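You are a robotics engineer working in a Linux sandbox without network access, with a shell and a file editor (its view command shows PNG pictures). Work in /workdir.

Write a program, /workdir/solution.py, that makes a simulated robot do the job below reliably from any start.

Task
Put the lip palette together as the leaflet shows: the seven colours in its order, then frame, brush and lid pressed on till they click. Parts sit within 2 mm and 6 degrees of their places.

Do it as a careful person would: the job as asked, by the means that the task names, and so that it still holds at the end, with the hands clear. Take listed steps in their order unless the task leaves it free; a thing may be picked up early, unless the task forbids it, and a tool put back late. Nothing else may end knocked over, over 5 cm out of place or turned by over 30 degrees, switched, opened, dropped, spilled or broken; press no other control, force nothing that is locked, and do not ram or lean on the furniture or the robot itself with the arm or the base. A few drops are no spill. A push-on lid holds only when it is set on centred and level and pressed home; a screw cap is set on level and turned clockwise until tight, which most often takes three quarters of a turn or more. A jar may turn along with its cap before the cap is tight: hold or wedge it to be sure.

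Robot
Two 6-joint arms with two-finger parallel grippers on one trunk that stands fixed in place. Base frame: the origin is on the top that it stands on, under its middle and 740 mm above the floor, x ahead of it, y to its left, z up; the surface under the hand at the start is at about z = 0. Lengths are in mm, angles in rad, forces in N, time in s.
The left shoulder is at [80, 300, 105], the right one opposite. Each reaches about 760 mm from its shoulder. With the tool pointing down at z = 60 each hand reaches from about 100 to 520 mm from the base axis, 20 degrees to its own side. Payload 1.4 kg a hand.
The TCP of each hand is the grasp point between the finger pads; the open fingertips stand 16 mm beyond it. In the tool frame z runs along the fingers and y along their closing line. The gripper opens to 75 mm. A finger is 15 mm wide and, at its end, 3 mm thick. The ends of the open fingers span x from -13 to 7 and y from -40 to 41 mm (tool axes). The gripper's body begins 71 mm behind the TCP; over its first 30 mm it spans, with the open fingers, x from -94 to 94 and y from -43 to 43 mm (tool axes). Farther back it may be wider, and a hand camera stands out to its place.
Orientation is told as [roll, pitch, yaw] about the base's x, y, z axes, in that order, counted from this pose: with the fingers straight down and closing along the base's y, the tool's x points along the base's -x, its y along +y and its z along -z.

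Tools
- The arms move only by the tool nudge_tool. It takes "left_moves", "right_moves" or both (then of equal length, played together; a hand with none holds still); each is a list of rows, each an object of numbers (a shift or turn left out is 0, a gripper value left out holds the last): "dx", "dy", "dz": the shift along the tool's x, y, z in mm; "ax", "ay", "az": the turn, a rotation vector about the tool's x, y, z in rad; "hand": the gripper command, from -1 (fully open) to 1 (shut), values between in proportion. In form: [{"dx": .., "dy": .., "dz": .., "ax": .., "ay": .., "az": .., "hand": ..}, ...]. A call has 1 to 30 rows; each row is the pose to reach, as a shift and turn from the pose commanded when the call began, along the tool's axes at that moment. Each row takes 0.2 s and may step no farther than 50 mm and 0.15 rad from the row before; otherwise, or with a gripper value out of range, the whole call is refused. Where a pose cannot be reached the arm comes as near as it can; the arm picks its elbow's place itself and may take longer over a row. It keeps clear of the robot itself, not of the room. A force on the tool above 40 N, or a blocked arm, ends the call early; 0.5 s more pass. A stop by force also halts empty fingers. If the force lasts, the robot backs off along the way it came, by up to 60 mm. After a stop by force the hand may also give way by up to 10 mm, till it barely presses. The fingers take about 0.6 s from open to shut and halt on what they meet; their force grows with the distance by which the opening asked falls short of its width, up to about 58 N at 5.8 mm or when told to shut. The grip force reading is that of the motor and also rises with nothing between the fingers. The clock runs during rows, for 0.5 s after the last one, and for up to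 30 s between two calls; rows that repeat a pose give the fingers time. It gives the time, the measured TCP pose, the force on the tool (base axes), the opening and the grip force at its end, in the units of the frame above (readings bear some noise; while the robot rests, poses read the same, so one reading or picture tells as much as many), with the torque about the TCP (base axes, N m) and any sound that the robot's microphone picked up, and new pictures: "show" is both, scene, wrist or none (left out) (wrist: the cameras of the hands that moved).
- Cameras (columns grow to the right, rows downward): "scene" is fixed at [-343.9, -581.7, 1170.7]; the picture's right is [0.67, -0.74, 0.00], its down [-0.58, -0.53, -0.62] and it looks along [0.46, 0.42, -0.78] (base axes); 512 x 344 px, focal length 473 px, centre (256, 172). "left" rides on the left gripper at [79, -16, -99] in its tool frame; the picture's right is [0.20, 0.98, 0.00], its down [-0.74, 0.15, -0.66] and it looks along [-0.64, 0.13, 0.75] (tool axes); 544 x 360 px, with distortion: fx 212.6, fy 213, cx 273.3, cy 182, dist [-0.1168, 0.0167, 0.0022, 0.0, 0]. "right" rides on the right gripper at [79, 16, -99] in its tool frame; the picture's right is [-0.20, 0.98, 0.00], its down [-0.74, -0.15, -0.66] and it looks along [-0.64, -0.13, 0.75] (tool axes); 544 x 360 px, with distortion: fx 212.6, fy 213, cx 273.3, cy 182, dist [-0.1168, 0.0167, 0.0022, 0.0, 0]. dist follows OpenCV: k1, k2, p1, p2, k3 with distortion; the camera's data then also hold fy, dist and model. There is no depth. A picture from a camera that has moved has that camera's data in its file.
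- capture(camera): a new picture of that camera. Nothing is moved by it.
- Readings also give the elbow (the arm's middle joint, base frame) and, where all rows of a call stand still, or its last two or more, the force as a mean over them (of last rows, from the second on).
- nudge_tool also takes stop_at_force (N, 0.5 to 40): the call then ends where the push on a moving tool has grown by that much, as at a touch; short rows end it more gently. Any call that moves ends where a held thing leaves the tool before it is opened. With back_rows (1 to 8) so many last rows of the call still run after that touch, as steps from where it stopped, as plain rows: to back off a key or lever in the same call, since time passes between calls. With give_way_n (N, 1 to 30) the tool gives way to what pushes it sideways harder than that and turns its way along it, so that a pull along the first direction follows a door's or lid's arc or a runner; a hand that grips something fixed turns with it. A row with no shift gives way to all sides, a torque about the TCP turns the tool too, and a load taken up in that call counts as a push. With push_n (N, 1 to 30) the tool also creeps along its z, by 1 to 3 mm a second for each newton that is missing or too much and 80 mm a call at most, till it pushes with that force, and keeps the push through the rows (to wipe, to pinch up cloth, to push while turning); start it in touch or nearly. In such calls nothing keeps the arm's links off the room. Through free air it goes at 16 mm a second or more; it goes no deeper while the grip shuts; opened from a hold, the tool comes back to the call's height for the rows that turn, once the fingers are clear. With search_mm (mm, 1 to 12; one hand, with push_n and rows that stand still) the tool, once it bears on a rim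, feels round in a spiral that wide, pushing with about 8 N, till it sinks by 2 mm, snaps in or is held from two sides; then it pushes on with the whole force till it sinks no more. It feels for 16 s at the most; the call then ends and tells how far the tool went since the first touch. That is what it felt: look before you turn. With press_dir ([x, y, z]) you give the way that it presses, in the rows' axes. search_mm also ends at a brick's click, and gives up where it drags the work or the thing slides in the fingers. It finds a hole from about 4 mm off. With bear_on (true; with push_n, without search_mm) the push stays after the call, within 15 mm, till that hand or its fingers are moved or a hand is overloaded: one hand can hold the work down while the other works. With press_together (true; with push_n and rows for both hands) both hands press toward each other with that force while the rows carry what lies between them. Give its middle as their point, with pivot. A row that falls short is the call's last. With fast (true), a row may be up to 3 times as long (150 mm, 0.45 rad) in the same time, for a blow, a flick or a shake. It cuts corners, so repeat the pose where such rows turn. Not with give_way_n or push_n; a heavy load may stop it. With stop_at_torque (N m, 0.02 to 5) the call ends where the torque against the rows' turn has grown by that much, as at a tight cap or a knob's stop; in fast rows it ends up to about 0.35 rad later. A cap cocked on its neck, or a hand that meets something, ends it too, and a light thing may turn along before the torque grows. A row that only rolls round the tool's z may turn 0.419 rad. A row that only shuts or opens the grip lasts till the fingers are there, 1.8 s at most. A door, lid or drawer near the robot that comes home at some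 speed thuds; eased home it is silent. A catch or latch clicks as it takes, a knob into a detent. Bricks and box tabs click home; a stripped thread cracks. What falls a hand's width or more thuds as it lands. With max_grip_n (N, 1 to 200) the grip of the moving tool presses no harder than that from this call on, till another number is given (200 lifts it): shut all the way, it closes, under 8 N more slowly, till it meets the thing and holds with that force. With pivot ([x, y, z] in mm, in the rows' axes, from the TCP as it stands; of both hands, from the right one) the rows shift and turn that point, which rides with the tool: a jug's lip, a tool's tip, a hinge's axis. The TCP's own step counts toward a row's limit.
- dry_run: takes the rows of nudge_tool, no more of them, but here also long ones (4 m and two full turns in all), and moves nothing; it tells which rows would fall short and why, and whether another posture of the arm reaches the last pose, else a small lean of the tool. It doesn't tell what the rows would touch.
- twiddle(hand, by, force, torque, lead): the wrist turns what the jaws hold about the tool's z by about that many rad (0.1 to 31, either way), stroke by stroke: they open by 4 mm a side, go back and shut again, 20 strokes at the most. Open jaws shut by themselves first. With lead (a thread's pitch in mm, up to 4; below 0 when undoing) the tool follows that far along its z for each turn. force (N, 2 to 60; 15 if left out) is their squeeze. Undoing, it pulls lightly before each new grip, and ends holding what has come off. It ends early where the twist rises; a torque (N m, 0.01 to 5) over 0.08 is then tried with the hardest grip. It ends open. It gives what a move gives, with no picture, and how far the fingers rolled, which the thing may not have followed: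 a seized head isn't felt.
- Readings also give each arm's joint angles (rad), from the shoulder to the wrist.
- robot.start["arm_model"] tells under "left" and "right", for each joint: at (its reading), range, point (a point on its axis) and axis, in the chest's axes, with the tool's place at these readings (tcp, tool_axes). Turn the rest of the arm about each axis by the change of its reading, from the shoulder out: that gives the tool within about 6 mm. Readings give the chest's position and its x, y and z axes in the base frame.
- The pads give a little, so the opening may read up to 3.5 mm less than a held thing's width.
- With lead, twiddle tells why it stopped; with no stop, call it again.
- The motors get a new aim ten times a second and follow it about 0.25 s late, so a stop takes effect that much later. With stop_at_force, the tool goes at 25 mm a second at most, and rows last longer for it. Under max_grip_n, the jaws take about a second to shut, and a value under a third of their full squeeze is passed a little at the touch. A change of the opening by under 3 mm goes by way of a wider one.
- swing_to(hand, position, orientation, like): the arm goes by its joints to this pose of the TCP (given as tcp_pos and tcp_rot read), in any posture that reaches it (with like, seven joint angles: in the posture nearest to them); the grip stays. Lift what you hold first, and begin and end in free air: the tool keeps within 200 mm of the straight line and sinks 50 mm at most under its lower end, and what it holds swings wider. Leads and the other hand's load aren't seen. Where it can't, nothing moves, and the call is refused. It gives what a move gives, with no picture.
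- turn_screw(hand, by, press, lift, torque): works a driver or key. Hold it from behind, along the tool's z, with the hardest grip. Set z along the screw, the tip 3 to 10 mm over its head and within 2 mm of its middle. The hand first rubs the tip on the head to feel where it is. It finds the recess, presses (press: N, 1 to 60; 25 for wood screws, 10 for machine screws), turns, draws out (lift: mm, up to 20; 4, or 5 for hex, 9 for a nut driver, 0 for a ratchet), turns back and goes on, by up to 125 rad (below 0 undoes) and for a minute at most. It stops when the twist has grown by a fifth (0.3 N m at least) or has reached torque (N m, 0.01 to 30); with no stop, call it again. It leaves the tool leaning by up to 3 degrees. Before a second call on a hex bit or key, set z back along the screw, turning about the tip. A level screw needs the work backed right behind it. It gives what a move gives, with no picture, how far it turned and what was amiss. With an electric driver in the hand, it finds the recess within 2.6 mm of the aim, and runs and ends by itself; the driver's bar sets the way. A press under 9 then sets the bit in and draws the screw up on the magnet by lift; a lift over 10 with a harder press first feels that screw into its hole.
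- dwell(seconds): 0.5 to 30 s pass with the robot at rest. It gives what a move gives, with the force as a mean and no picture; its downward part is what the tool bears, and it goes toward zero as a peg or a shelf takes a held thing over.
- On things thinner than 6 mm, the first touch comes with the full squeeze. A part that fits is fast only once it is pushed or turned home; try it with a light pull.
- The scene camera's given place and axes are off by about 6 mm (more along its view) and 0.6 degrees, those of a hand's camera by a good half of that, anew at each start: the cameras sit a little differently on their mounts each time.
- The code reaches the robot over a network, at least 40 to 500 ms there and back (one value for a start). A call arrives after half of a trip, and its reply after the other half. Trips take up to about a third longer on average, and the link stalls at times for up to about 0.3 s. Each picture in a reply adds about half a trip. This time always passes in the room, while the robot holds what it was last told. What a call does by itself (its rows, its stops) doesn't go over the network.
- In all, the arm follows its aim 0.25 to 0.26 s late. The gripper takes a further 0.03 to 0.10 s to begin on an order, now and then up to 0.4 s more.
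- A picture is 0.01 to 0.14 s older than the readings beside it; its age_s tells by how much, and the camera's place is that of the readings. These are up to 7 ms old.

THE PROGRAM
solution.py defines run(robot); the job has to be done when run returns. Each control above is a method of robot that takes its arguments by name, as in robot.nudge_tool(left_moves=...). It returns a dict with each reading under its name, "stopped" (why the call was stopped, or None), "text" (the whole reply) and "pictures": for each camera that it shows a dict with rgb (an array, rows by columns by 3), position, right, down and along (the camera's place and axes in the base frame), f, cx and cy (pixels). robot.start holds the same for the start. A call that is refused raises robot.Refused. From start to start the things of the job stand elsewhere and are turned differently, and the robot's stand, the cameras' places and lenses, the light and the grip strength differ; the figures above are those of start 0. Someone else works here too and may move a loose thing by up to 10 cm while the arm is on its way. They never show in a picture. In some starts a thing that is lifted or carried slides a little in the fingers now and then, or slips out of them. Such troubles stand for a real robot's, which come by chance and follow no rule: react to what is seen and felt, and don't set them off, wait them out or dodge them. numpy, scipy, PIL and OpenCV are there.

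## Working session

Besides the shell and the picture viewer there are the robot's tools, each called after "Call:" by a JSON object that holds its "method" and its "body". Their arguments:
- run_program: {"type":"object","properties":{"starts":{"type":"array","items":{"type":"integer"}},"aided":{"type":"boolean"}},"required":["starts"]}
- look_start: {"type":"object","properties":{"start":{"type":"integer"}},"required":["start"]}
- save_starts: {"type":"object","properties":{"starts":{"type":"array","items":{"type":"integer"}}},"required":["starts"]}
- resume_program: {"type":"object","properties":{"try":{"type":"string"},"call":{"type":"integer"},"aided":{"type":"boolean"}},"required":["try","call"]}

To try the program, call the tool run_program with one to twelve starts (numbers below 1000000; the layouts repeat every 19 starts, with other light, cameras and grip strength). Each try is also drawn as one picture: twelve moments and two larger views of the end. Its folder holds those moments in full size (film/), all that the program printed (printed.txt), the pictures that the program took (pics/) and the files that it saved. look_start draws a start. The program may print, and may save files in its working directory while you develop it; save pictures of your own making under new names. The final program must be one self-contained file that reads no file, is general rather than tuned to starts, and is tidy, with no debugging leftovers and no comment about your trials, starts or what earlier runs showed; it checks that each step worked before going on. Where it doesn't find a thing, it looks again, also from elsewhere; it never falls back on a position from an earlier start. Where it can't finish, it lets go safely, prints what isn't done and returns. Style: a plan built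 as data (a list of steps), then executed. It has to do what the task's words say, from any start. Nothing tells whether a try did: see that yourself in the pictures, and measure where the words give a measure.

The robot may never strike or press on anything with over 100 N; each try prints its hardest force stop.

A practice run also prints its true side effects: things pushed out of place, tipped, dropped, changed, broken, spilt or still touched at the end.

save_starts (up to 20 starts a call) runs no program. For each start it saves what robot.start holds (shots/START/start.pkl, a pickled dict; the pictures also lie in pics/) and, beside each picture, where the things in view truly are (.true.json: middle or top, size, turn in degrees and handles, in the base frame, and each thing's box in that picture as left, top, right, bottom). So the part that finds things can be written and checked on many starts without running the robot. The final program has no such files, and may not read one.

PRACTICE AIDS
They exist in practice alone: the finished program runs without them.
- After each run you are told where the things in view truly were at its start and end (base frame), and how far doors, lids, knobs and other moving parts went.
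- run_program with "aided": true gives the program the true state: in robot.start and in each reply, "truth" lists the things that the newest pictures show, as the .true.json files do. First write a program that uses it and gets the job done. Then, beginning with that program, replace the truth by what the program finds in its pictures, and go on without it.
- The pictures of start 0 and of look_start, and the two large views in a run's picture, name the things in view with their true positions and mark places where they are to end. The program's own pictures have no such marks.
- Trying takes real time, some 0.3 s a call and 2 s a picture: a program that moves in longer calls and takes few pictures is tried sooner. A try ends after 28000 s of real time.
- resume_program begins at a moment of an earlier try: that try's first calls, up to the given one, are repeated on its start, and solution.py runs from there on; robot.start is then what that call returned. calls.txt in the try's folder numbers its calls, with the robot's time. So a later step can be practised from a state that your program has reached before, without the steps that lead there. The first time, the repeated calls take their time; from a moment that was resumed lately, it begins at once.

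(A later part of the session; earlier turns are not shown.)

```bash
cd /workdir && cat src/50_plan.py src/55_eyes.py
```

```text
# ---------------------------------------------------------------- grips and ways

Grip = namedtuple("Grip", "tool width cost")
Take = namedtuple("Take", "cost arm grip goal")
# How high over a part's foot the fingertips end, and how far off its middle they take it.
GRIP_PLACES = {"frame": (3.0, 22), "lid": (4.0, 22), "brush": (-3.0, 0), **dict.fromkeys(COLOURS, (5.3, 0))}
LEANS = (0, -0.12, 0.12, -0.24, 0.24, -0.36, 0.36, -0.5, 0.48, 0.6)
FINGER_END = np.array([[6.5, 0, 15.5], [-5, 0, 15.5]])
FINGER_ROOM = 15.0
REGRIP_COST = 5.0
NEAR_BODY = 210


def grips(thing, seating=False):
    """Ways to hold a part, or only those that can seat it: the tool's pose in the part's axes."""
    tip, offset = GRIP_PLACES[thing.name]
    every_way = thing.name in COLOURS and not seating
    for quarter, twist, lean in product(range(0, 4, 1 if every_way else 2),
                                        (0, -0.25, 0.25, -0.5, 0.5) if every_way else (0,), LEANS):
        tool = tool_pose(0, 0, 0, 0, lean)
        ends = apply(tool, FINGER_END)
        tool[:3, 3] = (-offset - ends[:, 0].mean(), 0, tip - ends[:, 2].min())
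        tool = flat(yaw=quarter * np.pi / 2 + twist) @ tool
        yield Grip(tool, 2 * np.abs(tool[:2, 1]) @ thing.shape.half, (lean / 0.3) ** 2 + 10 * abs(twist))


def can_seat(tool):
    """Whether a tool at this pose in a part's axes closes across the case when it seats the part."""
    return abs(tool[1, 1]) > 0.99


def hand_points(arm, opening):
    finger = np.r_[list(product((6.5, 0, -6), (0, 3), [15.5])), np.linspace((-10, 2, 11), (-57, 3, -44), 12),
                   np.linspace((6.5, 4, 9), (6.5, 8, -12), 4), [[6.5, 16, -33], [6.5, 25, -54]]]
    finger = finger + (0, opening / 2, 0)
    body = chain(product(np.linspace(-94, 6, 6), np.linspace(-43, 43, 5), [-71]),
                 product((-94, -76), np.linspace(-30, 30, 5), [-52]),
                 product((60, 94), arm.camera_side * np.array([-5, 37]), (-75, -120)),
                 product((-90, 0), (-45, 45), (-110, -160, -230)))
    return np.r_[finger, finger * (1, -1, 1), list(body)]


def foot_points(shape):
    xs, ys = (np.linspace(-half, half, int(half / 7) + 2) for half in shape.half)
    return np.array(list(product(xs, ys, [shape.bulk[0][0][2]])))


def clearances(world, frames, points, ignore=()):
    """For each of the frames, how far its points keep from the table, the robot and the things."""
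    spots = np.einsum("nij,pj->npi", frames[:, :3, :3], points) + frames[:, None, :3, 3]
    gaps = np.minimum(spots[..., 2] + 5, np.linalg.norm(spots[..., :2], axis=-1) - 62)
    for arm in set(world.slots) - set(ignore):
        away = spots - (*arm.points[0, :2], 0)
        column = np.maximum(np.linalg.norm(away[..., :2], axis=-1) - 40, away[..., 2] - 150)
        gaps = np.minimum(gaps, np.minimum(column, box_distance(away, (-36, -100, 0), (36, 100, 5))))
    for thing in set(world.known()) - set(ignore):
        if thing.parent not in ignore:
            inside, bulk = apply(inverse(world.where(thing)), spots), np.array(thing.shape.bulk)
            near = ((inside > bulk.min((0, 1)) - 10) & (inside < bulk.max((0, 1)) + 10)).all(-1)
            for low, high in bulk:
                gaps[near] = np.minimum(gaps[near], box_distance(inside[near], low, high))
    return gaps.min(1)


def reach_costs(world, arm, tools, least=0.04):
    """What it costs the arm to come down to these tool poses; infinite where it cannot."""
    ways = (tools, raised(tools, 12), tools @ flat(z=-18))
    slack = np.min([arm.slack(world.joints_for(arm, frames)) for frames in ways], 0)
    return np.where(slack > least, 3 * np.clip(1 - slack / 0.25, 0, 1) ** 2, np.inf)


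def tool_costs(world, arm, tools, width, ignore, least=0.04):
    """What reach and crowding cost at these tool poses, with a part that wide between the fingers."""
    costs = reach_costs(world, arm, tools, least)
    hopeful = costs < np.inf
    if hopeful.any():
        gaps = clearances(world, tools[hopeful], hand_points(arm, min(width + FINGER_ROOM, 75)), ignore)
        costs[hopeful] += np.where(gaps > -2, 4 * np.clip(1 - gaps / 5, 0, None) ** 2, np.inf)
    return costs


def seat_costs(world, thing, arm, grip, goals):
    """What it costs to bring a part, held so, to each of these poses in the case."""
    if not can_seat(grip.tool):
        return np.full(len(goals), np.inf)
    return grip.cost + tool_costs(world, arm, goals @ grip.tool, grip.width, (thing, world.things["case"]))


def seating_takes(world, thing, goals):
    """All ways to hold a part over its goals, the cheapest first."""
    options = [Take(cost, arm, grip, goal) for arm, grip in product(world.slots, grips(thing, True))
               for goal, cost in zip(goals, seat_costs(world, thing, arm, grip, goals)) if cost < np.inf]
    return sorted(options, key=lambda take: take.cost)


def takes(world, thing, goals):
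    """All ways to take a part up, the cheapest first. Those without a goal need a new grip later."""
    start, options = world.where(thing)[None], []
    regrip = REGRIP_COST + min((take.cost for take in seating_takes(world, thing, goals)), default=np.inf)
    for arm, grip in product(world.slots, grips(thing)):
        cost = grip.cost + tool_costs(world, arm, start @ grip.tool, grip.width, (thing,))[0]
        cost += sum(4 * np.exp(-(np.linalg.norm(step_between(grip.tool, tool)[3:]) / 0.3) ** 2)
                    for other, tool in thing.failed_grips if other is arm)
        if cost < np.inf:
            ends = [*zip(seat_costs(world, thing, arm, grip, goals), goals), (regrip, None)]
            options += [Take(cost + end, arm, grip, goal) for end, goal in ends if end < np.inf]
    return sorted(options, key=lambda take: take.cost)


def onward_costs(world, thing, spots, goals):
    """What it will cost to bring a part from each of these spots to one of its goals."""
    costs = np.full(len(spots), 30.0)
    for take in seating_takes(world, thing, goals):
        hopeful = costs > take.cost + take.grip.cost
        there = tool_costs(world, take.arm, spots[hopeful] @ take.grip.tool, take.grip.width, (thing,))
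        costs[hopeful] = np.minimum(costs[hopeful], take.cost + take.grip.cost + there)
    return costs


def from_body(world, frames):
    """The level vectors to the frames from the nearest of the trunk and the arms' bases."""
    ways = frames[..., None, :2, 3] - np.array([(0, 0)] + [arm.points[0, :2] for arm in world.slots])
    nearest = np.linalg.norm(ways, axis=-1).argmin(-1)
    return np.take_along_axis(ways, nearest[..., None, None], -2)[..., 0, :]


def body_distance(world, frames):
    return np.linalg.norm(from_body(world, frames), axis=-1)


def outward(world, frame, distance):
    return flat(*distance * unit(from_body(world, frame))) @ frame


def outside(world, frame):
    """The frame moved as far from the robot's body as the hand needs to turn freely."""
    for _ in range(4):
        frame = outward(world, frame, max(0, NEAR_BODY - body_distance(world, frame)))
    return frame


def free_spots(world, thing):
    """Poses on the bare table or a tray's floor with room for the part and the fingers round it."""
    trays = [inverse(world.where(tray)) for tray in world.known() if tray.name in TRAYS]
    spots = []
    for x, y in product(range(140, 461, 40), range(-440, 441, 40)):
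        on_tray = any(np.abs(apply(back, (x, y, 0))[:2]).max() < 120 for back in trays)
        height = TRAY_FLOOR * on_tray - thing.shape.bulk[0][0][2]
        spots += [flat(x, y, height, yaw) for yaw in np.arange(8) * np.pi / 8]
    points = foot_points(thing.shape)
    points[:, :2] *= 1 + 16 / thing.shape.half
    spots = np.array(spots)
    spots = spots[(clearances(world, spots, points, (thing,)) > 3.5) & (body_distance(world, spots) > 170)]
    return np.r_[spots, spots @ flat(yaw=np.pi)]
# ---------------------------------------------------------------- finding things

Sighting = namedtuple("Sighting", "worth view fit frame")
WORK_AREA = (40, -520), (560, 760)
SEARCH_SLACK = np.diag([0.7, 0.7, 0.7, 0.003, 0.003, 0.003]) ** 2
BRUSH_HEIGHTS = (3.7, 14.0)
IN_HANDS_SHADE = 165
PAN_TOP = grid(np.linspace(-6, 6, 5), np.linspace(-10, 10, 7), 14)
# How far a held thing may creep between two pictures, and how far it may slide.
CREEP, SLIDE = (0.1, 0.1, 0.6, 0, 0.005, 0), (4, 0.8, 5, 0.02, 0.1, 0.02)
PAN_SLIDE = (0.6, 0.6, 5, 0.01, 0.01, 0.01)


def convincing(fit, least=0.45):
    return fit is not None and fit.count >= 14 and fit.quality >= least and fit.merit >= 3


def beats(rival, fit):
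    return fit is None or rival.merit > 1.15 * fit.merit + 3


def off_colour(view, thing, fit):
    """How much the colour of what was fitted speaks against its being this thing."""
    if thing.parent is not None:
        return 0
    if thing.shape.reddish is not None:
        colours, shown = view.colours(fit.pose, thing.shape.reddish)
        return 30 * (shown.sum() > 3 and np.median(colours[shown][:, 1]) < 0.45)
    if thing.name not in COLOURS or np.linalg.norm(fit.pose[:3, 3]) < IN_HANDS_SHADE:
        return 0
    colours, shown = view.colours(fit.pose, PAN_TOP)
    if shown.sum() < 6:
        return 10
    costs = colour_costs(np.median(colours[shown], 0))
    return costs[thing.name] + 3 * (costs[thing.name] - min(costs.values()))


def shows_pan(view, frame, colour):
    """Whether the top of a pan of that colour shows at a pose given in the camera's axes."""
    colours, shown = view.colours(frame, PAN_TOP)
    if shown.mean() < 0.8 or np.linalg.norm(frame[:3, 3]) > 300:
        return False
    costs = colour_costs(np.median(colours[shown], 0))
    return (colours[shown][:, 1] > 0.42).mean() > 0.85 and costs[colour] < min(min(costs.values()) + 2, 30)


class Eyes:
    """Turns pictures into knowledge of the world."""

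    def __init__(self, world):
        self.world, self.calibrated = world, set()

    def take(self, arm, picture):
        """Makes a View; an arm's first one also tells how its camera sits toward its fingers."""
        view, world = View(picture, arm, arm.joints, arm.width), self.world
        if arm not in self.calibrated:
            hand = world.tool(arm, arm.joints)
            guess, _, covariance = world.expect(view, hand)
            fit = view.locate(finger_shape(arm.camera_side, arm.width), guess, covariance)
            if convincing(fit):
                world.take_in(view, hand, fit)
                self.calibrated.add(arm)
        view.hide_gripper(world.expect(view, world.tool(arm, arm.joints))[0])
        return view

    def camera(self, view):
        self.world.moved(view.arm, view.joints)
        return self.world.camera(view.arm, view.joints)[0]

    def fit(self, view, thing, slack=SEARCH_SLACK):
        """Fits a thing round where it is believed to be. Gives the Fit and how unexpected it is."""
        world = self.world
        guess, _, covariance = world.expect(view, world.place(thing))
        if np.linalg.norm(guess[:3, 3]) > 270 + thing.shape.half.max():
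            return None, np.inf
        shape = thing.shape.in_hand if thing.parent else thing.shape
        fit = view.locate(shape, guess, covariance + slack, world.blockers(view, thing))
        if not convincing(fit, 0.35) or off_colour(view, thing, fit) > 25:
            return fit, np.inf
        miss = step_between(guess, fit.pose) + fit.step
        return fit, miss @ np.linalg.solve(covariance + fit.covariance, miss)

    def track(self, view, thing):
        """The thing's Fit if the picture bears out where it is believed to be, else None."""
        fit, surprise = self.fit(view, thing)
        if surprise >= 25 and fit is not None and fit.count >= 14:
            view.missed.add(thing)
        return fit if surprise < 25 else None

    def follow(self, view, things):
        self.camera(view)
        for thing in things:
            fit = None if thing in view.seen else self.track(view, thing)
            if fit is not None:
                self.accept(view, thing, fit)

    def accept(self, view, thing, fit):
        self.world.take_in(view, self.world.place(thing), fit)
        view.seen.add(thing)
        view.missed.discard(thing)

    def footing(self, thing, frame):
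        """The height of a thing that lies at this place, and how unsure its height and tilt are."""
        height, sure = 0.0, True
        foot = apply(frame, foot_points(thing.shape) * (0.8, 0.8, 1))
        for other in self.world.known() if thing.name not in TRAYS + ("leaflet",) else ():
            if other is not thing and other.name in TRAYS + ("case",):
                over = (np.abs(apply(inverse(self.world.where(other)), foot)[:, :2]) < other.shape.half).all(1)
                if over.any():
                    height = max(height, TRAY_FLOOR if other.name in TRAYS else 0.5 * other.shape.height + 5)
                    sure = sure and other.name in TRAYS and over.all()
        if thing.name == "brush":
            return height + np.mean(BRUSH_HEIGHTS), 6.0, 0.002 if sure else 0.06
        return (height, 0.4, 0.002) if sure else (height, 5.0, 0.1)

    def possible(self, view, thing, near, frame):
        """Whether the thing may lie there: in the work area, near its old place, not where another is."""
        point = frame[:2, 3]
        if (point < WORK_AREA[0]).any() or (point > WORK_AREA[1]).any():
            return False
        away = None if near is None else np.linalg.norm(point - near[:2])
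        if near is not None and away > 160:
            return False
        for other in set(self.world.known()) - view.missed - {thing}:
            on_tray = (other.name in TRAYS) != (thing.name in TRAYS) and thing.name != "leaflet"
            on_case = other.name == "case" and near is not None and away < 45
            if not (on_tray or on_case or other.parent):
                relative = inverse(frame) @ self.world.where(other)
                if thing.shape.covers(relative) or other.shape.covers(inverse(relative)):
                    return False
        return True

    def try_place(self, view, thing, frame):
        """Fits the thing at a place that this very picture suggested."""
        world = self.world
        height, unsure, tilt = self.footing(thing, frame)
        eye = self.camera(view)[:3, 3]
        frame = pose(frame[:3, :3], eye + (frame[:3, 3] - eye) * (height - eye[2]) / (frame[2, 3] - eye[2]))
        guess, _, covariance = world.expect(view, (frame, np.zeros((6, world.size))))
        ray, kept = inverse(guess)[:3, 3], np.diag([0.0, 0, 0, 1, 1, 0])
        kept[:3, 2] = ray / ray[2]
        covariance = kept @ (covariance + np.diag([0, 0, unsure, tilt, tilt, 0]) ** 2) @ kept.T
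        along = 3 + thing.shape.half / 25
        covariance += np.diag([*along, 0.3, 0.002, 0.002, thing.shape.yaw_doubt]) ** 2
        fit = view.locate(thing.shape, guess, covariance, world.blockers(view, thing))
        if not convincing(fit, thing.shape.least):
            return None
        level = np.linalg.inv(np.linalg.inv(fit.covariance)[np.ix_((0, 1, 5), (0, 1, 5))])
        return fit if np.sqrt(np.diag(level)[:2].max()) < 2.2 + 3 * thing.shape.noise[0] else None

    def search(self, views, thing, near=None):
        """The best sighting of the thing in these pictures, or None."""
        height, sightings = {"brush": 12, "frame": 3, "lid": 3}.get(thing.name, 0), []
        found = [lead for view in views for lead in leads(view, self.camera(view), thing, height,
                                                          partial(self.possible, view, thing, near))]
        found.sort(key=lambda lead: -lead.score)
        for lead, mistake in product(found[:3 + len(views) // 3], thing.shape.mistakes):
            fit = self.try_place(lead.view, thing, lead.frame @ mistake)
            if fit is not None and off_colour(lead.view, thing, fit) < 18:
                sightings.append(Sighting(fit.merit - off_colour(lead.view, thing, fit), lead.view, fit,
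                                          self.camera(lead.view) @ fit.pose))

        def backing(one):
            alike = [other for other in sightings if np.linalg.norm((other.frame - one.frame)[:2, 3]) < 9]
            views = {other.view: max(other.worth, 0) for other in sorted(alike, key=lambda other: other.worth)}
            return one.worth + sum(worth for view, worth in views.items() if view is not one.view) / 2

        return max(sightings, key=backing, default=None)

    def adopt(self, thing, sighting):
        """Believes a sighting, whatever was known of the thing before."""
        frame = self.camera(sighting.view) @ sighting.fit.pose
        height, unsure, tilt = self.footing(thing, frame)
        self.world.put(thing, flat(*frame[:2, 3], height, yaw_of(frame)), (60, 60, unsure, tilt, tilt, 0.5))
        self.accept(sighting.view, thing, sighting.fit)

    def discover(self, views, things, near=None):
        """Searches the pictures for those of the things whose places are not known."""
        for thing in things:
            sighting = self.search(views, thing, near) if thing.pose is None else None
            if sighting is not None:
                self.adopt(thing, sighting)
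                for view in views:
                    self.follow(view, [thing])

    def confirm(self, view, thing):
        """Whether a lying thing shows in the picture, where it was or, having been moved, nearby."""
        fit, rival = self.track(view, thing), self.search([view], thing, self.world.where(thing)[:3, 3])
        if rival is not None and beats(rival.fit, fit):
            self.adopt(thing, rival)
        elif fit is not None:
            self.accept(view, thing, fit)
        return thing in view.seen

    def follow_held(self, view, thing):
        """Takes in how a held thing sits in the fingers; it may have slid."""
        self.camera(view)
        self.world.loosen(thing, CREEP)
        slide = np.array(PAN_SLIDE if thing.name in COLOURS else SLIDE)
        fit, surprise = self.fit(view, thing)
        rival, rival_surprise = self.fit(view, thing, np.diag(slide) ** 2 + SEARCH_SLACK)
        if rival_surprise < np.inf and (surprise == np.inf or beats(rival, fit)):
            fit, surprise = rival, rival_surprise
        if surprise < np.inf:
            self.world.loosen(thing, slide * (surprise > 9))
            self.accept(view, thing, fit)
```

```bash
cd /workdir && cat src/60_rig.py src/40_world.py
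```

```text
# ---------------------------------------------------------------- moving and looking

# A fading shake of the joints, in senses that hardly move the tool, lets them settle despite friction.
SHAKE = np.array([1, 1, -1.2, 1, 1, 1]) / 1000
PARK = (210, 590, 130, 1.57, 0)


class Trouble(Exception):
    """Something did not go as planned; the step has to look and plan again."""


class Unreachable(Trouble):
    """The arm has no way to a pose, and has not moved."""


def require(condition, complaint, kind=Trouble):
    if not condition:
        raise kind(complaint)


def shaken(path):
    sizes = [11] * len(path) + [12, 10, 8, 6, 0]
    return [joints + SHAKE * size * (-1) ** i
            for i, (joints, size) in enumerate(zip(path + path[-1:] * 5, sizes))]


def joint_line(start, end):
    return list(np.linspace(start, end, 2 + int(np.abs(end - start).max() / 0.06))[1:])


def mirrored(arm, x, y, z, yaw, pitch):
    return tool_pose(x, arm.side * y, z, arm.side * yaw, pitch)


def carried(tool):
    """Where the tool goes to lift a part from that pose."""
    return backed(raised(tool, 8), 18)


class Rig:
    """Moves the arms through the world as it is known, and keeps that knowledge up to date."""

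    def __init__(self, robot):
        self.robot = robot
        self.arms = [Arm(robot.start, name) for name in ("left", "right")]
        self.world = World(self.arms)
        self.eyes, self.heard = Eyes(self.world), ""

    def tool(self, arm):
        return self.world.tool(arm, arm.joints)[0]

    def held(self, arm):
        return next((thing for thing in self.world.known() if thing.parent is arm), None)

    def note(self, arm, reply):
        arm.note(reply)
        self.world.moved(arm, arm.joints)
        self.heard += " ".join(line for line in reply["text"].splitlines() if "heard" in line)

    def play(self, arm, path, picture=False, **options):
        """Runs through the joint rows; if asked, gives the View from where they end."""
        if len(path) > 30:
            self.play(arm, path[:30], **options)
            return self.play(arm, path[30:], picture, **options)
        options[arm.name + "_moves"] = arm.rows(path)
        reply = self.robot.nudge_tool(**options, show="wrist" if picture else "none")
        self.note(arm, reply)
        arm.aim = path[-1]
        if reply["stopped"] or "short by" in reply["text"] or np.abs(arm.joints - arm.aim).max() > 0.2:
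            arm.aim, arm.astray = arm.joints, True
            raise Trouble(f"the {arm.name} arm did not get there: {reply['stopped'] or 'out of reach'}")
        return self.eyes.take(arm, reply["pictures"][arm.name]) if picture else None

    def align(self, arm):
        """Makes the commanded pose known again, by commanding it outright."""
        frame = arm.forward(arm.aim)[0]
        angles = Rotation.from_matrix(frame[:3, :3] @ TOOL_DOWN).as_euler("xyz")
        with suppress(self.robot.Refused):
            self.note(arm, self.robot.swing_to(
                hand=arm.name, position=frame[:3, 3].tolist(), orientation=angles.tolist(),
                like=np.insert(arm.aim, 2, 0).tolist()))
            arm.astray = False

    def reachable(self, arm, target):
        """Joint angles for the target, with the tool leaning outward as far as it has to."""
        axis = np.cross(unit(np.r_[target[:2, 3] - arm.points[0, :2], 0]), (0, 0, 1))
        for lean in np.arange(0, 0.5, 0.02):
            leaning = pose(turn(lean * axis) @ target[:3, :3], target[:3, 3])
            joints = self.world.joints_for(arm, leaning)
            if arm.slack(joints) > 0.02:
                return joints
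        raise Unreachable(f"the {arm.name} arm cannot reach {target[:3, 3].round()}")

    def allows(self, arm, tool, spare=8):
        """Whether the robot's own body leaves the arm room to work at that tool pose, and some to spare."""
        if body_distance(self.world, tool) > NEAR_BODY:
            return True
        self.make_room(arm)
        tools = [outward(self.world, frame, -spare) for frame in (backed(tool, 45), tool, carried(tool))]
        with suppress(Unreachable, self.robot.Refused):
            lead = np.linspace(arm.aim, self.reachable(arm, outside(self.world, tools[0])), 12)
            path = [*lead, *(self.reachable(arm, frame) for frame in tools)]
            answer = self.robot.dry_run(**{arm.name + "_moves": arm.rows(path)})["text"]
            return all(int(row) <= len(lead) for row in re.findall(r"\d+", answer.split("(")[0]))
        return False

    def line(self, arm, target, stride=20):
        start = self.world.tool(arm, arm.aim)[0]
        step = step_between(start, target)
        count = 1 + int(max(np.linalg.norm(step[:3]) / stride, np.linalg.norm(step[3:]) / 0.08))
        return [self.reachable(arm, shifted(start, step * (i + 1) / count)) for i in range(count)]

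    def move(self, arm, target, picture=False, stride=10):
        """Goes straight to the target and settles there."""
        return self.play(arm, shaken(self.line(arm, target, stride)), picture)

    def grip(self, arm, opening, **options):
        arm.opening = opening
        self.play(arm, [arm.aim] * (4 if opening else 8), **options)

    def travel(self, arm, target, picture=False):
        """Lifts, crosses the table as low as is safe, and comes down to the target."""
        self.make_room(arm)
        return self.cross(arm, target, picture)

    def make_room(self, arm):
        for other in self.arms:
            if other is not arm and not other.parked:
                self.park(other)

    def park(self, arm):
        self.cross(arm, mirrored(arm, *PARK))
        arm.parked = True

    def way(self, arm, target):
        """The joint rows from over the tool's place to the target that keep best clear; None if none does."""
        thing, start = self.held(arm), self.world.tool(arm, arm.aim)[0]
        points = hand_points(arm, arm.width if thing else 75)
        points = np.r_[points, apply(thing.pose, foot_points(thing.shape))] if thing else points

        def lifted(frame, height):
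            return raised(frame, max(0, height - apply(frame, points)[:, 2].min()))

        best, widest, ends = None, -2, (start, outside(self.world, start), outside(self.world, target), target)
        for height, radius in product((30, 42, 60, 90), (None, 320, 250)):
            with suppress(Unreachable):
                stops = [self.reachable(arm, lifted(frame, height)) for frame in ends]
                if radius:
                    middle = self.world.tool(arm, np.mean(stops[1:3], 0))[0]
                    middle[:2, 3] = arm.points[0, :2] + radius * unit(middle[:2, 3] - arm.points[0, :2])
                    stops.insert(2, self.reachable(arm, lifted(middle, height)))
                path = stops[:1] + sum(map(joint_line, stops, stops[1:]), [])
                frames = np.array([self.world.tool(arm, joints)[0] for joints in path])
                gap = clearances(self.world, frames, points, (arm,)).min()
                if gap > widest:
                    best, widest = path + joint_line(path[-1], self.reachable(arm, target)), gap
            if widest >= 9:
                break
        return best

    def cross(self, arm, target, picture=False):
        path = self.way(arm, target)
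        require(path, f"the {arm.name} arm has no free way to {target[:3, 3].round()}", Unreachable)
        rise, arm.parked = self.line(arm, self.world.tool(arm, path[0])[0]), False
        if arm.astray:
            self.play(arm, rise)
            self.align(arm)
            rise = []
        return self.play(arm, rise + path[1:-1] + shaken(path[-1:]), picture)
# ---------------------------------------------------------------- what is known of the world

# An arm's errors: base shift and tilt, joint offsets, joint gains, passing joint play, camera mount.
BASE, OFFSETS, GAINS, PLAY, MOUNT = (slice(i, i + 6) for i in range(0, 30, 6))
PLAY_SPREAD = np.array([0.004, 0.004, 0.004, 0.005, 0.005, 0.006])
ARM_SPREAD = np.r_[[15] * 3, [0.02] * 3, [0.045] * 6, [0.025] * 6, PLAY_SPREAD, 2, 2, 4.5, [0.004] * 3]


class Thing:
    """A part and its pose: on the table, or in a hand (its parent is then the arm)."""

    def __init__(self, name, index):
        self.name, self.shape, self.slots = name, SHAPES[name], slice(index, index + 6)
        self.pose = self.parent = None
        self.failed_grips = []


class World:
    """Kalman filter over the errors of both arms and the poses of all things."""

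    def __init__(self, arms):
        self.slots = {arm: slice(30 * i, 30 * i + 30) for i, arm in enumerate(arms)}
        self.errors = {arm: np.zeros(30) for arm in arms}
        self.joints = {arm: arm.at for arm in arms}
        self.things = {name: Thing(name, 30 * len(arms) + 6 * i) for i, name in enumerate(SHAPES)}
        spread = np.r_[np.tile(ARM_SPREAD, len(arms)), np.zeros(6 * len(SHAPES))]
        self.covariance, self.size = np.diag(spread ** 2), len(spread)
        for arm in arms:
            tool, rates = self.tool(arm, arm.at)
            self.update((adjoint(inverse(tool)) @ rates)[:3], np.zeros(3), np.eye(3) * 5.0 ** 2)

    def known(self):
        return [thing for thing in self.things.values() if thing.pose is not None]

    def tool(self, arm, joints):
        """The tool's true pose, and the base-frame step that each of the filter's numbers gives it."""
        errors, away = self.errors[arm], joints - arm.at
        frame, twists = arm.forward(joints + errors[OFFSETS] + errors[GAINS] * away + errors[PLAY])
        foot = pose(None, arm.points[0])
        base = shifted(foot, errors[BASE]) @ inverse(foot)
        twists = adjoint(base) @ twists
        rates = np.zeros((6, self.size))
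        rates[:, self.slots[arm]] = np.c_[adjoint(base @ foot), twists, twists * away, twists,
                                          np.zeros((6, 6))]
        return base @ frame, rates

    def joints_for(self, arm, frames):
        """The joint readings at which the tool truly has that pose, or each of these poses."""
        errors, foot = self.errors[arm], pose(None, arm.points[0])
        joints = arm.solve(foot @ inverse(shifted(foot, errors[BASE])) @ frames)
        return arm.at + (joints - arm.at - errors[OFFSETS] - errors[PLAY]) / (1 + errors[GAINS])

    def camera(self, arm, joints):
        tool, rates = self.tool(arm, joints)
        camera = tool @ shifted(arm.mount, self.errors[arm][MOUNT])
        rates[:, self.slots[arm]][:, MOUNT] = adjoint(camera)
        return camera, rates

    def holder(self, arm):
        return self.tool(arm, self.joints[arm]) if arm else (np.eye(4), np.zeros((6, self.size)))

    def place(self, thing):
        frame, rates = self.holder(thing.parent)
        rates[:, thing.slots] = adjoint(frame @ thing.pose)
        return frame @ thing.pose, rates

    def where(self, thing):
        return self.place(thing)[0]

    def doubt(self, thing):
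        """How unsure a thing's place is, sideways."""
        return np.sqrt(np.diag(self.covariance)[thing.slots][:2].max())

    def update(self, rates, misses, noise):
        spread = self.covariance @ rates.T
        gain = np.linalg.solve(rates @ spread + noise, spread.T).T
        change = gain @ misses
        self.covariance = self.covariance - gain @ spread.T
        self.covariance = (self.covariance + self.covariance.T) / 2
        for arm, slots in self.slots.items():
            self.errors[arm] = self.errors[arm] + change[slots]
        for thing in self.known():
            thing.pose = shifted(thing.pose, change[thing.slots])

    def moved(self, arm, joints):
        """Lets the joints' play fade with the way that the arm has gone."""
        kept = np.exp(-np.linalg.norm(joints - self.joints[arm]) / 0.8)
        slots = np.arange(self.size)[self.slots[arm]][PLAY]
        self.covariance[slots] *= kept
        self.covariance[:, slots] *= kept
        self.covariance[slots, slots] += (1 - kept ** 2) * PLAY_SPREAD ** 2
        self.errors[arm][PLAY] *= kept
        self.joints[arm] = joints

    def put(self, thing, frame, spread, parent=None, rates=None):
        """Sets a thing's base-frame pose anew; rates tell how that pose hangs on other numbers."""
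        holder, holder_rates = self.holder(parent)
        rows = np.zeros((6, self.size)) if rates is None else adjoint(inverse(frame)) @ (rates - holder_rates)
        cross = rows @ self.covariance
        self.covariance[thing.slots], self.covariance[:, thing.slots] = cross, cross.T
        self.covariance[thing.slots, thing.slots] = cross @ rows.T + np.diag(np.square(spread))
        thing.pose, thing.parent = inverse(holder) @ frame, parent

    def hand_over(self, thing, parent, spread):
        frame, rates = self.place(thing)
        self.put(thing, frame, spread, parent, rates)

    def gripped(self, thing, arm):
        """Takes in that the fingers have shut on the thing and set it square."""
        self.hand_over(thing, arm, [0.2] * 3 + [0.003] * 3)
        axis = max(np.r_[thing.pose[:3, :2].T, -thing.pose[:3, :2].T], key=lambda axis: axis[1])
        self.loosen(thing, (0.3 + 15 * abs(axis[0]), 5, 0.3, 0.2, 0.015, 0.3 + abs(axis[0])), thing.pose)
        rates = adjoint(thing.pose) @ np.eye(self.size)[thing.slots]
        rates[:3] += np.cross(rates[3:].T, thing.pose[:3, 3]).T
        self.update(rates[[1, 3, 5]], np.array([-thing.pose[1, 3], -axis[2], np.arcsin(axis[0])]),
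                    np.diag([0.4, 0.02, 0.02 + 0.1 * abs(axis[0])]) ** 2)

    def loosen(self, thing, spread, frame=np.eye(4)):
        """Makes a pose less sure, along the thing's own axes or those in which it stands as that frame."""
        back = adjoint(pose(frame[:3, :3].T))
        self.covariance[thing.slots, thing.slots] += back @ np.diag(np.square(spread)) @ back.T

    def rest(self, thing, height, spread):
        """Takes in that the thing lies level, with its foot at about that height."""
        frame, rates = self.place(thing)
        rates = adjoint(inverse(pose(None, frame[:3, 3]))) @ rates
        self.update(rates[2:5], np.array([height - frame[2, 3], frame[1, 2], -frame[0, 2]]),
                    np.diag([spread, 0.002, 0.002]) ** 2)

    def expect(self, view, place):
        """A place as the view's camera would have it: pose, rates in its own axes, covariance."""
        (camera, camera_rates), (frame, rates) = self.camera(view.arm, view.joints), place
        rates = adjoint(inverse(frame)) @ (rates - camera_rates)
        return inverse(camera) @ frame, rates, rates @ self.covariance @ rates.T

    def take_in(self, view, place, fit):
        guess, rates, _ = self.expect(view, place)
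        self.update(rates, step_between(guess, fit.pose) + fit.step, fit.covariance)

    def blockers(self, view, thing):
        """Boxes that may hide a thing, each with its pose in the camera's axes."""
        back = inverse(self.camera(view.arm, view.joints)[0])
        return [(back @ self.where(other), low - (2.5, 2.5, 0), high + 2.5)
                for other in self.known() if other is not thing for low, high in other.shape.solids]
```

```bash
cd /workdir && cat dbg.py mk.sh build.sh && cat sm.py && python3 sm.py 027
```

```text
# development wrapper: logs calls, fits and (aided) truth; never feeds truth to the program
import pickle,time,traceback
np.set_printoptions(precision=1,suppress=True,linewidth=220)
TN={'palette case':'case','palette frame':'frame','lip brush':'brush','clear palette lid':'lid','cover tray':'first tray','refill tray':'second tray','palette leaflet':'leaflet',**{c+' colour pan':c for c in COLOURS}}
def tposes(tr):
    T={TN[t['name']]:flat(*t['centre'][:2],t['centre'][2] if 'brush' in t['name'] else t['foot_top_z'][0],np.radians(t['yaw'])) for t in tr if t['name'] in TN}
    return T
OUT=open('out.txt','w')
import builtins
def pr(*a): builtins.print(*a,file=OUT,flush=True)
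COUNT_DRY=True;FAULTS={}
class Spy:
    def __init__(s,r,n=0): s.r=r;s.start=r.start;s.Refused=r.Refused;s.log=[r.start]+[{}]*n;s.truth={};s.fresh=set();s.take(r.start)
    def take(s,r):
        s.fresh=set()
        for t in r.get('truth',[]):
            if t['name'] in TN: s.truth[TN[t['name']]]=t;s.fresh.add(TN[t['name']])
    def __getattr__(s,n):
        def f(**k):
            r=getattr(s.r,n)(**k)
            if n=='dry_run': s.log.append(dict(call=(n,k),text=r['text'])) if COUNT_DRY else 0;return r
            s.log.append(dict(r,call=(n,k)));s.take(r);return r
        return f
class DEyes(Eyes):
    def kind(s,t): return t.name=='case' and (t.shape is FRAMED_CASE or set(s.job.filled))
    def take(s,a,p):
        v=super().take(a,p);v.i=len(s.job.robot.log)-1;v.rec=s.job.robot.log[-1].setdefault('fits',[]) if v.i else [];s.job.robot.log[-1]['toolcam']=s.world.expect(v,s.world.tool(a,a.joints))[0];return v
    def fit(s,v,t,*k):
        guess=s.world.expect(v,s.world.place(t))[0];g,m=super().fit(v,t,*k)
        if g and g.count>=14 and (not k or m>=25):
            if not k: v.rec.append((t.name,s.kind(t),g.pose,guess,m<25))
            if m>=25 or t.name==s.job.focus or t.name=='case': s.job.fits.append('%s%s:%.2f/%d%s%s'%('~' if k else '' if m<25 else '!',t.name[:3],g.quality,g.count,'/m%.0f'%m if 8<m<1e9 else '','/c%.0f'%off_colour(v,t,g) if off_colour(v,t,g)>8 else ''))
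        return g,m
    def follow_held(s,v,t):
        old=t.pose;super().follow_held(v,t);d=step_between(old,t.pose)
        if np.linalg.norm(d[:3])>.8 or np.linalg.norm(d[3:])>.02: s.job.fits.append('SLID%s'%np.r_[d[:3],np.degrees(d[3:])])
    def adopt(s,t,g):
        old=s.world.where(t)[:3,3] if t.pose is not None else None
        super().adopt(t,g);g.view.rec.append((t.name,s.kind(t),g.fit.pose,g.fit.pose,True));pr('   ADOPT',t.name,'v',g.view.i,'q%.2f n%d m%.0f'%(g.fit.quality,g.fit.count,g.fit.merit),old,'->',s.world.where(t)[:3,3],np.degrees(yaw_of(s.world.where(t))).round(),s.job.robot.truth.get(t.name,{}).get('centre'),s.job.robot.truth.get(t.name,{}).get('yaw'))
class DJob(Job):
    def __init__(s,r):
        super().__init__(r);s.eyes=DEyes(s.world);s.eyes.job=s;s.fits=[];s.focus=None;s.pending=None
    def flush(s):
        if s.pending: pr(s.pending,*s.fits,s.cmp());s.pending=None;s.fits=[]
    def cmp(s):
        raw=s.robot.truth;T=tposes(raw.values());W=s.world;n=s.focus
        if n not in T or 'case' not in T: return ''
        o='| T'+('' if n in s.robot.fresh else '?')+' %s %d t%d'%(T[n][:3,3].astype(int),raw[n]['yaw'],raw[n]['tilt']);t=W.things[n]
        c=inverse(T['case'])@T[n];near=np.linalg.norm(c[:2,3])<130
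        if near: o+=' inC %s'%c[:2,3]
        if t.pose is not None:
            e=W.where(t)
            if near and s.case.pose is not None: ec=inverse(W.where(s.case))@e;o+=' dC %s %.1f'%(ec[:3,3]-c[:3,3],np.degrees(wrap(yaw_of(ec)-yaw_of(c),np.pi)))
            else: o+=' d %s %.1f'%(e[:3,3]-T[n][:3,3],np.degrees(wrap(yaw_of(e)-yaw_of(T[n]),np.pi)))
        return o
    def note(s,a,r):
        super().note(a,r);n,k=s.robot.log[-1]['call']
        s.pending=' '.join(map(str,[len(s.robot.log)-1,a.name[0],n[:2]+('P' if r.get('pictures') else ''),s.tool(a)[:3,3],'Fz%.0f'%a.force[2],'w%.0f'%a.width,'STOP '+r['stopped'][:110] if r['stopped'] else '',*[l[:150] for l in r['text'].split('\n') if not l.startswith(('left_','right_','time','chest','stopped')) and 'joints allow' not in l and l]]))
    def play(s,a,path,*b,**k):
        s.flush();t=s.held(a);w=FAULTS.get(t.name) if t else None
        if w is not None and len(path)>6 and a.opening==0 and np.abs(path[-1]-a.aim).max()>(.25 if w<1 else .01) and (w<1 or np.linalg.norm((s.world.where(t)-s.world.where(s.case))[:2,3])<110):
            del FAULTS[t.name];n=max(2,int((len(path)-6)*min(w,1)));super().play(a,path[:n][:30]);s.flush();pr('   FAULT',t.name,w)
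            a.opening=min(75,a.width+9);super().play(a,[a.aim]*3);s.flush();a.opening=0;super().play(a,[a.aim]*2);a.aim,a.astray=a.joints,True;raise Trouble('injected slip')
        return super().play(a,path,*b,**k)
    def align(s,*a,**k): s.flush();return super().align(*a,**k)
    def fetch(s,t,seats): s.flush();s.focus=t.name;return super().fetch(t,seats)
    def pick(s,t,a,g): s.flush();pr('   PICK',t.name,a.name,'lean %.2f'%(np.pi-tilt_of(g.tool)),'w %.1f'%g.width);return super().pick(t,a,g)
    def allows(s,a,t,*k):
        r=super().allows(a,t,*k)
        if body_distance(s.world,t)<=NEAR_BODY: s.flush();pr('   ALLOWS',a.name,t[:3,3],'lean %.2f'%(np.pi-tilt_of(t)),k,r)
        return r
    def set_down(s,t,p): s.flush();pr('   SETDOWN',p[:3,3]);return super().set_down(t,p)
    def over_seat(s,t,seat): r=super().over_seat(t,seat);s.fits.append('OVER%.1f'%r);return r
    def check_pans(s): s.flush();s.focus='all';return super().check_pans()
    def state(s):
        W=s.world
        return dict(start=s.robot.start,n=len(s.robot.log)-1,cov=W.covariance.copy(),order=s.order,filled=s.filled,framed=s.case.shape is FRAMED_CASE,last={t.name:p for t,p in s.last_seen.items()},things={t.name:(t.pose,t.parent and t.parent.name) for t in W.known()},**{a.name:(a.aim,a.opening,a.astray,a.parked,W.errors[a].copy(),W.joints[a]) for a in s.arms})
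    @classmethod
    def load(cls,robot,d):
        sp=Spy(robot,d['n']);sp.start=sp.log[0]=d['start'];s=cls(sp);W=s.world;W.covariance=d['cov'];par={None:None,**{a.name:a for a in s.arms},**W.things};s.order=d['order'];s.eyes.calibrated=set(s.arms)
        s.last_seen={W.things[n]:p for n,p in d['last'].items()}
        s.fill(d.get('filled',set()))
        if d['framed']: s.case.shape=FRAMED_CASE
        for a in s.arms: a.aim,a.opening,a.astray,a.parked,W.errors[a],W.joints[a]=d[a.name];a.note(robot.start)
        for n,(p,q) in d['things'].items(): W.things[n].pose=p;W.things[n].parent=par[q]
        return s
import builtins
def print(*a): JOB.flush();pr('>>',*a);builtins.print(*a)
def run(robot):
    global JOB
    first=0
    if RESUME: first=RESUME[1];job=DJob.load(robot,pickle.load(open('/workdir/runs/%s/states.pkl'%RESUME[0],'rb'))[first])
    else: job=DJob(Spy(robot))
    if INJECT:
        rng=np.random.default_rng(int(abs(robot.start['left_tcp_pos'][2]*1000+robot.start['right_tcp_pos'][0]*10)))
        FAULTS.update({n:float(rng.choice([.3,.5,.7,.9,1,1])) for n in [*rng.choice(list(COLOURS),3,False),*rng.choice(['frame','brush','lid'],2,False)]});pr('FAULTS',FAULTS)
    JOB=job;S={};t0=time.time()
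    try:
        for i,step in enumerate(PLAN):
            if i<first or i in SKIP: continue
            job.flush();S[i]=job.state();pr('== step',i,step,'after call',len(job.robot.log)-1,'t%.0f'%(time.time()-t0),job.order if i==2 else '')
            if not carry_out(job,*step): job.give_up();print('Not done:',step);break
        else: print('The palette is put together.')
    except Exception: pr(traceback.format_exc());raise
    finally:
        job.flush();pr('end t%.0f'%(time.time()-t0));pickle.dump(S,open('states.pkl','wb'))
        for r in job.robot.log:
            for p in r.get('pictures',{}).values(): p['rgb']=np.asarray(p['rgb'],np.uint8)
        pickle.dump(job.robot.log,open('log.pkl','wb'))
#!/bin/bash
# mk.sh ["('run',step)"] ["skip set"] -> debug build
cd /workdir; (cat dbg.py; echo "RESUME=${1:-None};SKIP=${2:-()};INJECT=${INJECT:-0}") > tmp/e.py; ./build.sh tmp/e.py
#!/bin/bash
cd /workdir; python3 - "$@" <<'P'
import glob,sys
s='\n\n'.join(open(f).read() for f in sorted(glob.glob('src/*.py')))
open('core.py','w').write(s)
if len(sys.argv)>1: s+='\n\n'+open(sys.argv[1]).read()
open('solution.py','w').write(s)
P
# sm.py runprefix : compact summary of each run dir
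import glob,sys,re
for d in sorted(glob.glob('/workdir/runs/%s*'%sys.argv[1])):
    try: T=open(d+'/out.txt').read().split('\n')
    except OSError: print(d,'no out.txt');continue
    o=[];step=0;call=0
    for l in T:
        m=re.match(r'(\d+) [lr] ',l)
        if m: call=int(m[1])
        if l.startswith('== step'): step=int(l.split()[2]);o.append('\n  [%d@%d]'%(step,call) if step in(2,9) else '[%d]'%step)
        elif l.startswith('>>'): o.append('\n    %d %s\n   '%(call,l[:140]))
        elif 'ADOPT' in l and step>0: o.append('ADOPT-%s@%d'%(l.split()[1],call))
        elif 'SETDOWN' in l: o.append('relay@%d'%call)
        elif 'PICK' in l and ' 0.00' not in l: o.append('lean'+l.split()[4])
        elif l.startswith(('end','Trace','  File')) or 'Error' in l: o.append(l[:120])
        if m:
            o+=re.findall(r'OVER(\S+)',l)
            for s in re.findall(r'SLID\[([^\]]*)\]',l): o.append('slid@%d(%s)'%(call,','.join(s.split()[i] for i in(0,2,4))))
            if 'heard' in l: o.append('%s@%d/%s'%(re.findall(r'heard: (\w+)',l)[0],call,re.findall(r'Fz(\S+)',l)[0]))
            if 'STOP' in l: o.append('STOP@%d'%call)
            if '!cas' in l and step>0: o.append('!cas@%d'%call)
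    print(d.split('/')[-1],' '.join(o))
027_start38 [0] [1] 
  [2@19] 0.3 0.3 [3] 
    47 >> lay: injected slip
    ADOPT-gold@52 lean0.12 ADOPT-gold@58 ADOPT-gold@59 
    62 >> lay: the fingers did not take the gold
    lean0.12 ADOPT-gold@70 
    71 >> lay: the gold has been moved
    lean0.12 ADOPT-gold@73 
    76 >> lay: the gold has been moved
    lean0.12 ADOPT-gold@79 
    80 >> lay: the gold has been moved
    lean0.12 ADOPT-gold@85 slid@90(-0.1,-1.2,-0.2) relay@90 0.4 0.4 [4] 0.2 0.2 [5] 
    135 >> lay: injected slip
    slid@140(-0.1,-6.,-0.1) 0.7 0.7 [6] 
    153 >> lay: injected slip
    ADOPT-red@158 slid@164(0.6,0.6,-0.) 0.4 0.4 [7] lean0.12 4.3 4.0 4.4 4.4 4.1 3.3 0.6 0.6 [8] lean0.12 0.2 0.2 
  [9@198] [10] 
    212 >> press_on: injected slip
    ADOPT-frame@217 snap@228/2 [11] snap@241/3 [12] 
    255 >> press_on: injected slip
    ADOPT-lid@260 lean0.12 !cas@263 !cas@264 slid@267(0.3,-4.,-2.3) !cas@267 slid@270(-0.,0.9,0.4) slid@271(-0.2,-0.8,-0.2) snap@274/8 [13] 
    279 >> The palette is put together.
    end t1474
027_start40 [0] [1] 
  [2@21] 
    33 >> lay: injected slip
    ADOPT-beige@38 -0.2 -0.2 [3] -0.1 -0.1 [4] 
    69 >> lay: injected slip
    ADOPT-orange@74 lean0.12 ADOPT-orange@76 
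    79 >> lay: the fingers did not take the orange
    lean0.12 slid@89(-0.6,-0.6,0.6) relay@89 slid@90(0.6,-0.8,0.) 0.8 0.3 [5] -1.0 -1.0 [6] -0.9 -0.9 [7] 
    136 >> lay: injected slip
    ADOPT-purple@144 -1.3 -1.3 [8] lean0.12 -0.7 -0.7 
  [9@168] [10] slid@177(0.7,0.4,-0.2) 
    180 >> press_on: injected slip
    relay@182 ADOPT-frame@188 slid@194(-0.1,0.5,-0.2) snap@199/2 [11] lean0.12 
    212 >> press_on: injected slip
    ADOPT-brush@217 
    218 >> press_on: no hand can take the brush
    
    219 >> press_on: no hand can take the brush
    
    220 >> press_on: no hand can take the brush
    
    221 >> press_on: no hand can take the brush
    
    222 >> press_on: no hand can take the brush
    
    222 >> press_on: no hand can take the brush
    
    222 >> press_on: no hand can take the brush
    
    222 >> press_on: no hand can take the brush
    
    224 >> Not done: ('press_on', 'brush')
    end t1259
027_start41 [0] [1] 
  [2@19] lean0.12 slid@28(-0.4,-1.3,-0.) 0.3 0.3 [3] 
    42 >> lay: injected slip
    ADOPT-gold@47 lean0.12 slid@55(-0.4,-0.9,-0.) 0.0 0.0 [4] lean0.12 
    67 >> lay: injected slip
    ADOPT-orange@71 lean0.12 -1.0 -1.0 [5] -0.7 -0.7 [6] 
    104 >> lay: injected slip
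    ADOPT-red@109 -0.7 -0.7 [7] slid@129(-0.5,-1.,-0.) 1.1 0.8 [8] -0.4 -0.4 
  [9@146] [10] 
    155 >> press_on: injected slip
    ADOPT-frame@159 slid@165(0.3,0.3,1.1) slid@166(-0.1,-4.8,3.5) snap@169/2 [11] lean0.36 slid@180(0.8,0.3,0.3) slid@181(0.4,1.1,0.5) snap@183/0 [12] lean0.12 
    197 >> press_on: injected slip
    ADOPT-lid@201 lean0.36 !cas@206 !cas@207 slid@210(-0.8,-0.7,0.3) !cas@210 slid@239(0.1,-0.9,0.2) 
    264 >> press_on: the lid does not click home
    slid@267(0.1,-0.9,0.4) slid@276(0.1,-0.9,0.3) 
    320 >> press_on: the lid does not click home
    
    376 >> press_on: the lid does not click home
    slid@379(-0.5,-4.5,3.4) slid@381(-1.5,2.3,-0.7) slid@388(-0.,-1.2,0.9) slid@398(0.,-0.8,0.4) slid@399(-0.2,1.2,-0.) slid@407(-0.,-1.2,0.5) slid@408(-0.2,2.4,-0.4) slid@415(0.5,-1.3,0.1) slid@416(-0.1,-1.,0.4) slid@426(-1.5,1.8,-0.2) 
    432 >> press_on: the lid does not click home
    slid@435(0.6,-1.,0.5) slid@446(-1.7,-1.2,1.5) snap@469/7 [13] 
    474 >> The palette is put together.
    end t2527
027_start43 [0] [1] 
  [2@21] lean0.12 
    32 >> lay: injected slip
    ADOPT-beige@40 slid@46(-0.1,-1.,0.1) -0.3 -0.3 [3] 
    63 >> lay: injected slip
    ADOPT-gold@71 ADOPT-gold@73 
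    74 >> lay: the gold has been moved
    lean0.12 ADOPT-gold@76 
    77 >> lay: the gold has been moved
    lean0.12 ADOPT-gold@80 slid@85(-0.4,-2.5,-0.7) relay@85 slid@87(-0.8,-0.2,2.3) -0.3 -0.3 [4] lean0.24 -1.3 -1.3 [5] -1.6 -2.0 [6] -0.9 -0.9 [7] lean0.12 -0.8 -0.8 [8] 
    164 >> lay: injected slip
    ADOPT-brown@170 ADOPT-brown@171 
    172 >> lay: the brown has been moved
    lean0.12 ADOPT-brown@173 ADOPT-brown@174 
    177 >> lay: the fingers did not take the brown
    slid@185(1.4,-11.5,0.6) -2.4 -3.6 
  [9@193] [10] 
    209 >> press_on: injected slip
    ADOPT-frame@215 
    216 >> press_on: no hand can take the frame
    
    217 >> press_on: no hand can take the frame
    
    218 >> press_on: no hand can take the frame
    
    219 >> press_on: no hand can take the frame
    
    220 >> press_on: no hand can take the frame
    
    220 >> press_on: no hand can take the frame
    
    220 >> press_on: no hand can take the frame
    
    220 >> press_on: no hand can take the frame
    
    222 >> Not done: ('press_on', 'frame')
    end t1279
027_start44 [0] [1] 
  [2@19] relay@27 
    31 >> lay: injected slip
    ADOPT-beige@36 relay@43 lean0.12 -1.5 -1.9 [3] -0.7 -0.7 [4] -0.9 -0.9 [5] lean0.24 -0.2 -0.2 [6] lean0.12 
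    110 >> lay: injected slip
    ADOPT-red@115 -0.8 -0.8 [7] lean0.12 0.1 0.1 [8] lean0.12 
    153 >> lay: injected slip
    slid@158(-0.1,-3.7,-0.) 5.6 5.7 6.0 5.4 2.0 2.2 5.7 5.4 5.6 5.4 6.0 6.0 relay@176 
    180 >> lay: the brown pan does not go into its well
    slid@190(0.8,0.6,0.) -0.3 -0.3 
  [9@196] [10] slid@202(-0.1,0.3,-0.) 
    205 >> press_on: injected slip
    ADOPT-frame@210 !cas@211 ADOPT-frame@212 snap@229/1 [11] slid@237(0.7,1.,0.4) slid@238(0.,0.8,0.3) snap@241/0 
    241 >> press_on: injected slip
    ADOPT-brush@254 
    255 >> press_on: no hand can take the brush
    
    256 >> press_on: no hand can take the brush
    
    257 >> press_on: no hand can take the brush
    
    257 >> press_on: no hand can take the brush
    
    257 >> press_on: no hand can take the brush
    
    257 >> press_on: no hand can take the brush
    
    257 >> press_on: no hand can take the brush
    
    257 >> press_on: no hand can take the brush
    
    259 >> Not done: ('press_on', 'brush')
    end t1381
027_start48 [0] [1] 
  [2@19] lean0.12 
    29 >> lay: injected slip
    ADOPT-beige@34 lean0.12 -0.1 -0.1 [3] lean0.12 
    64 >> lay: injected slip
    slid@70(-0.2,-7.6,-0.) -0.0 -0.0 [4] -0.3 -0.3 [5] 0.7 0.7 [6] -0.3 -0.3 [7] 
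    124 >> lay: injected slip
    ADOPT-purple@129 -0.2 -0.2 [8] -0.6 -0.6 
  [9@156] [10] 
    174 >> press_on: injected slip
    ADOPT-frame@182 
    183 >> press_on: no hand can take the frame
    
    184 >> press_on: no hand can take the frame
    
    185 >> press_on: no hand can take the frame
    
    185 >> press_on: no hand can take the frame
    
    185 >> press_on: no hand can take the frame
    
    185 >> press_on: no hand can take the frame
    
    185 >> press_on: no hand can take the frame
    
    185 >> press_on: no hand can take the frame
    
    187 >> Not done: ('press_on', 'frame')
    end t1070
```

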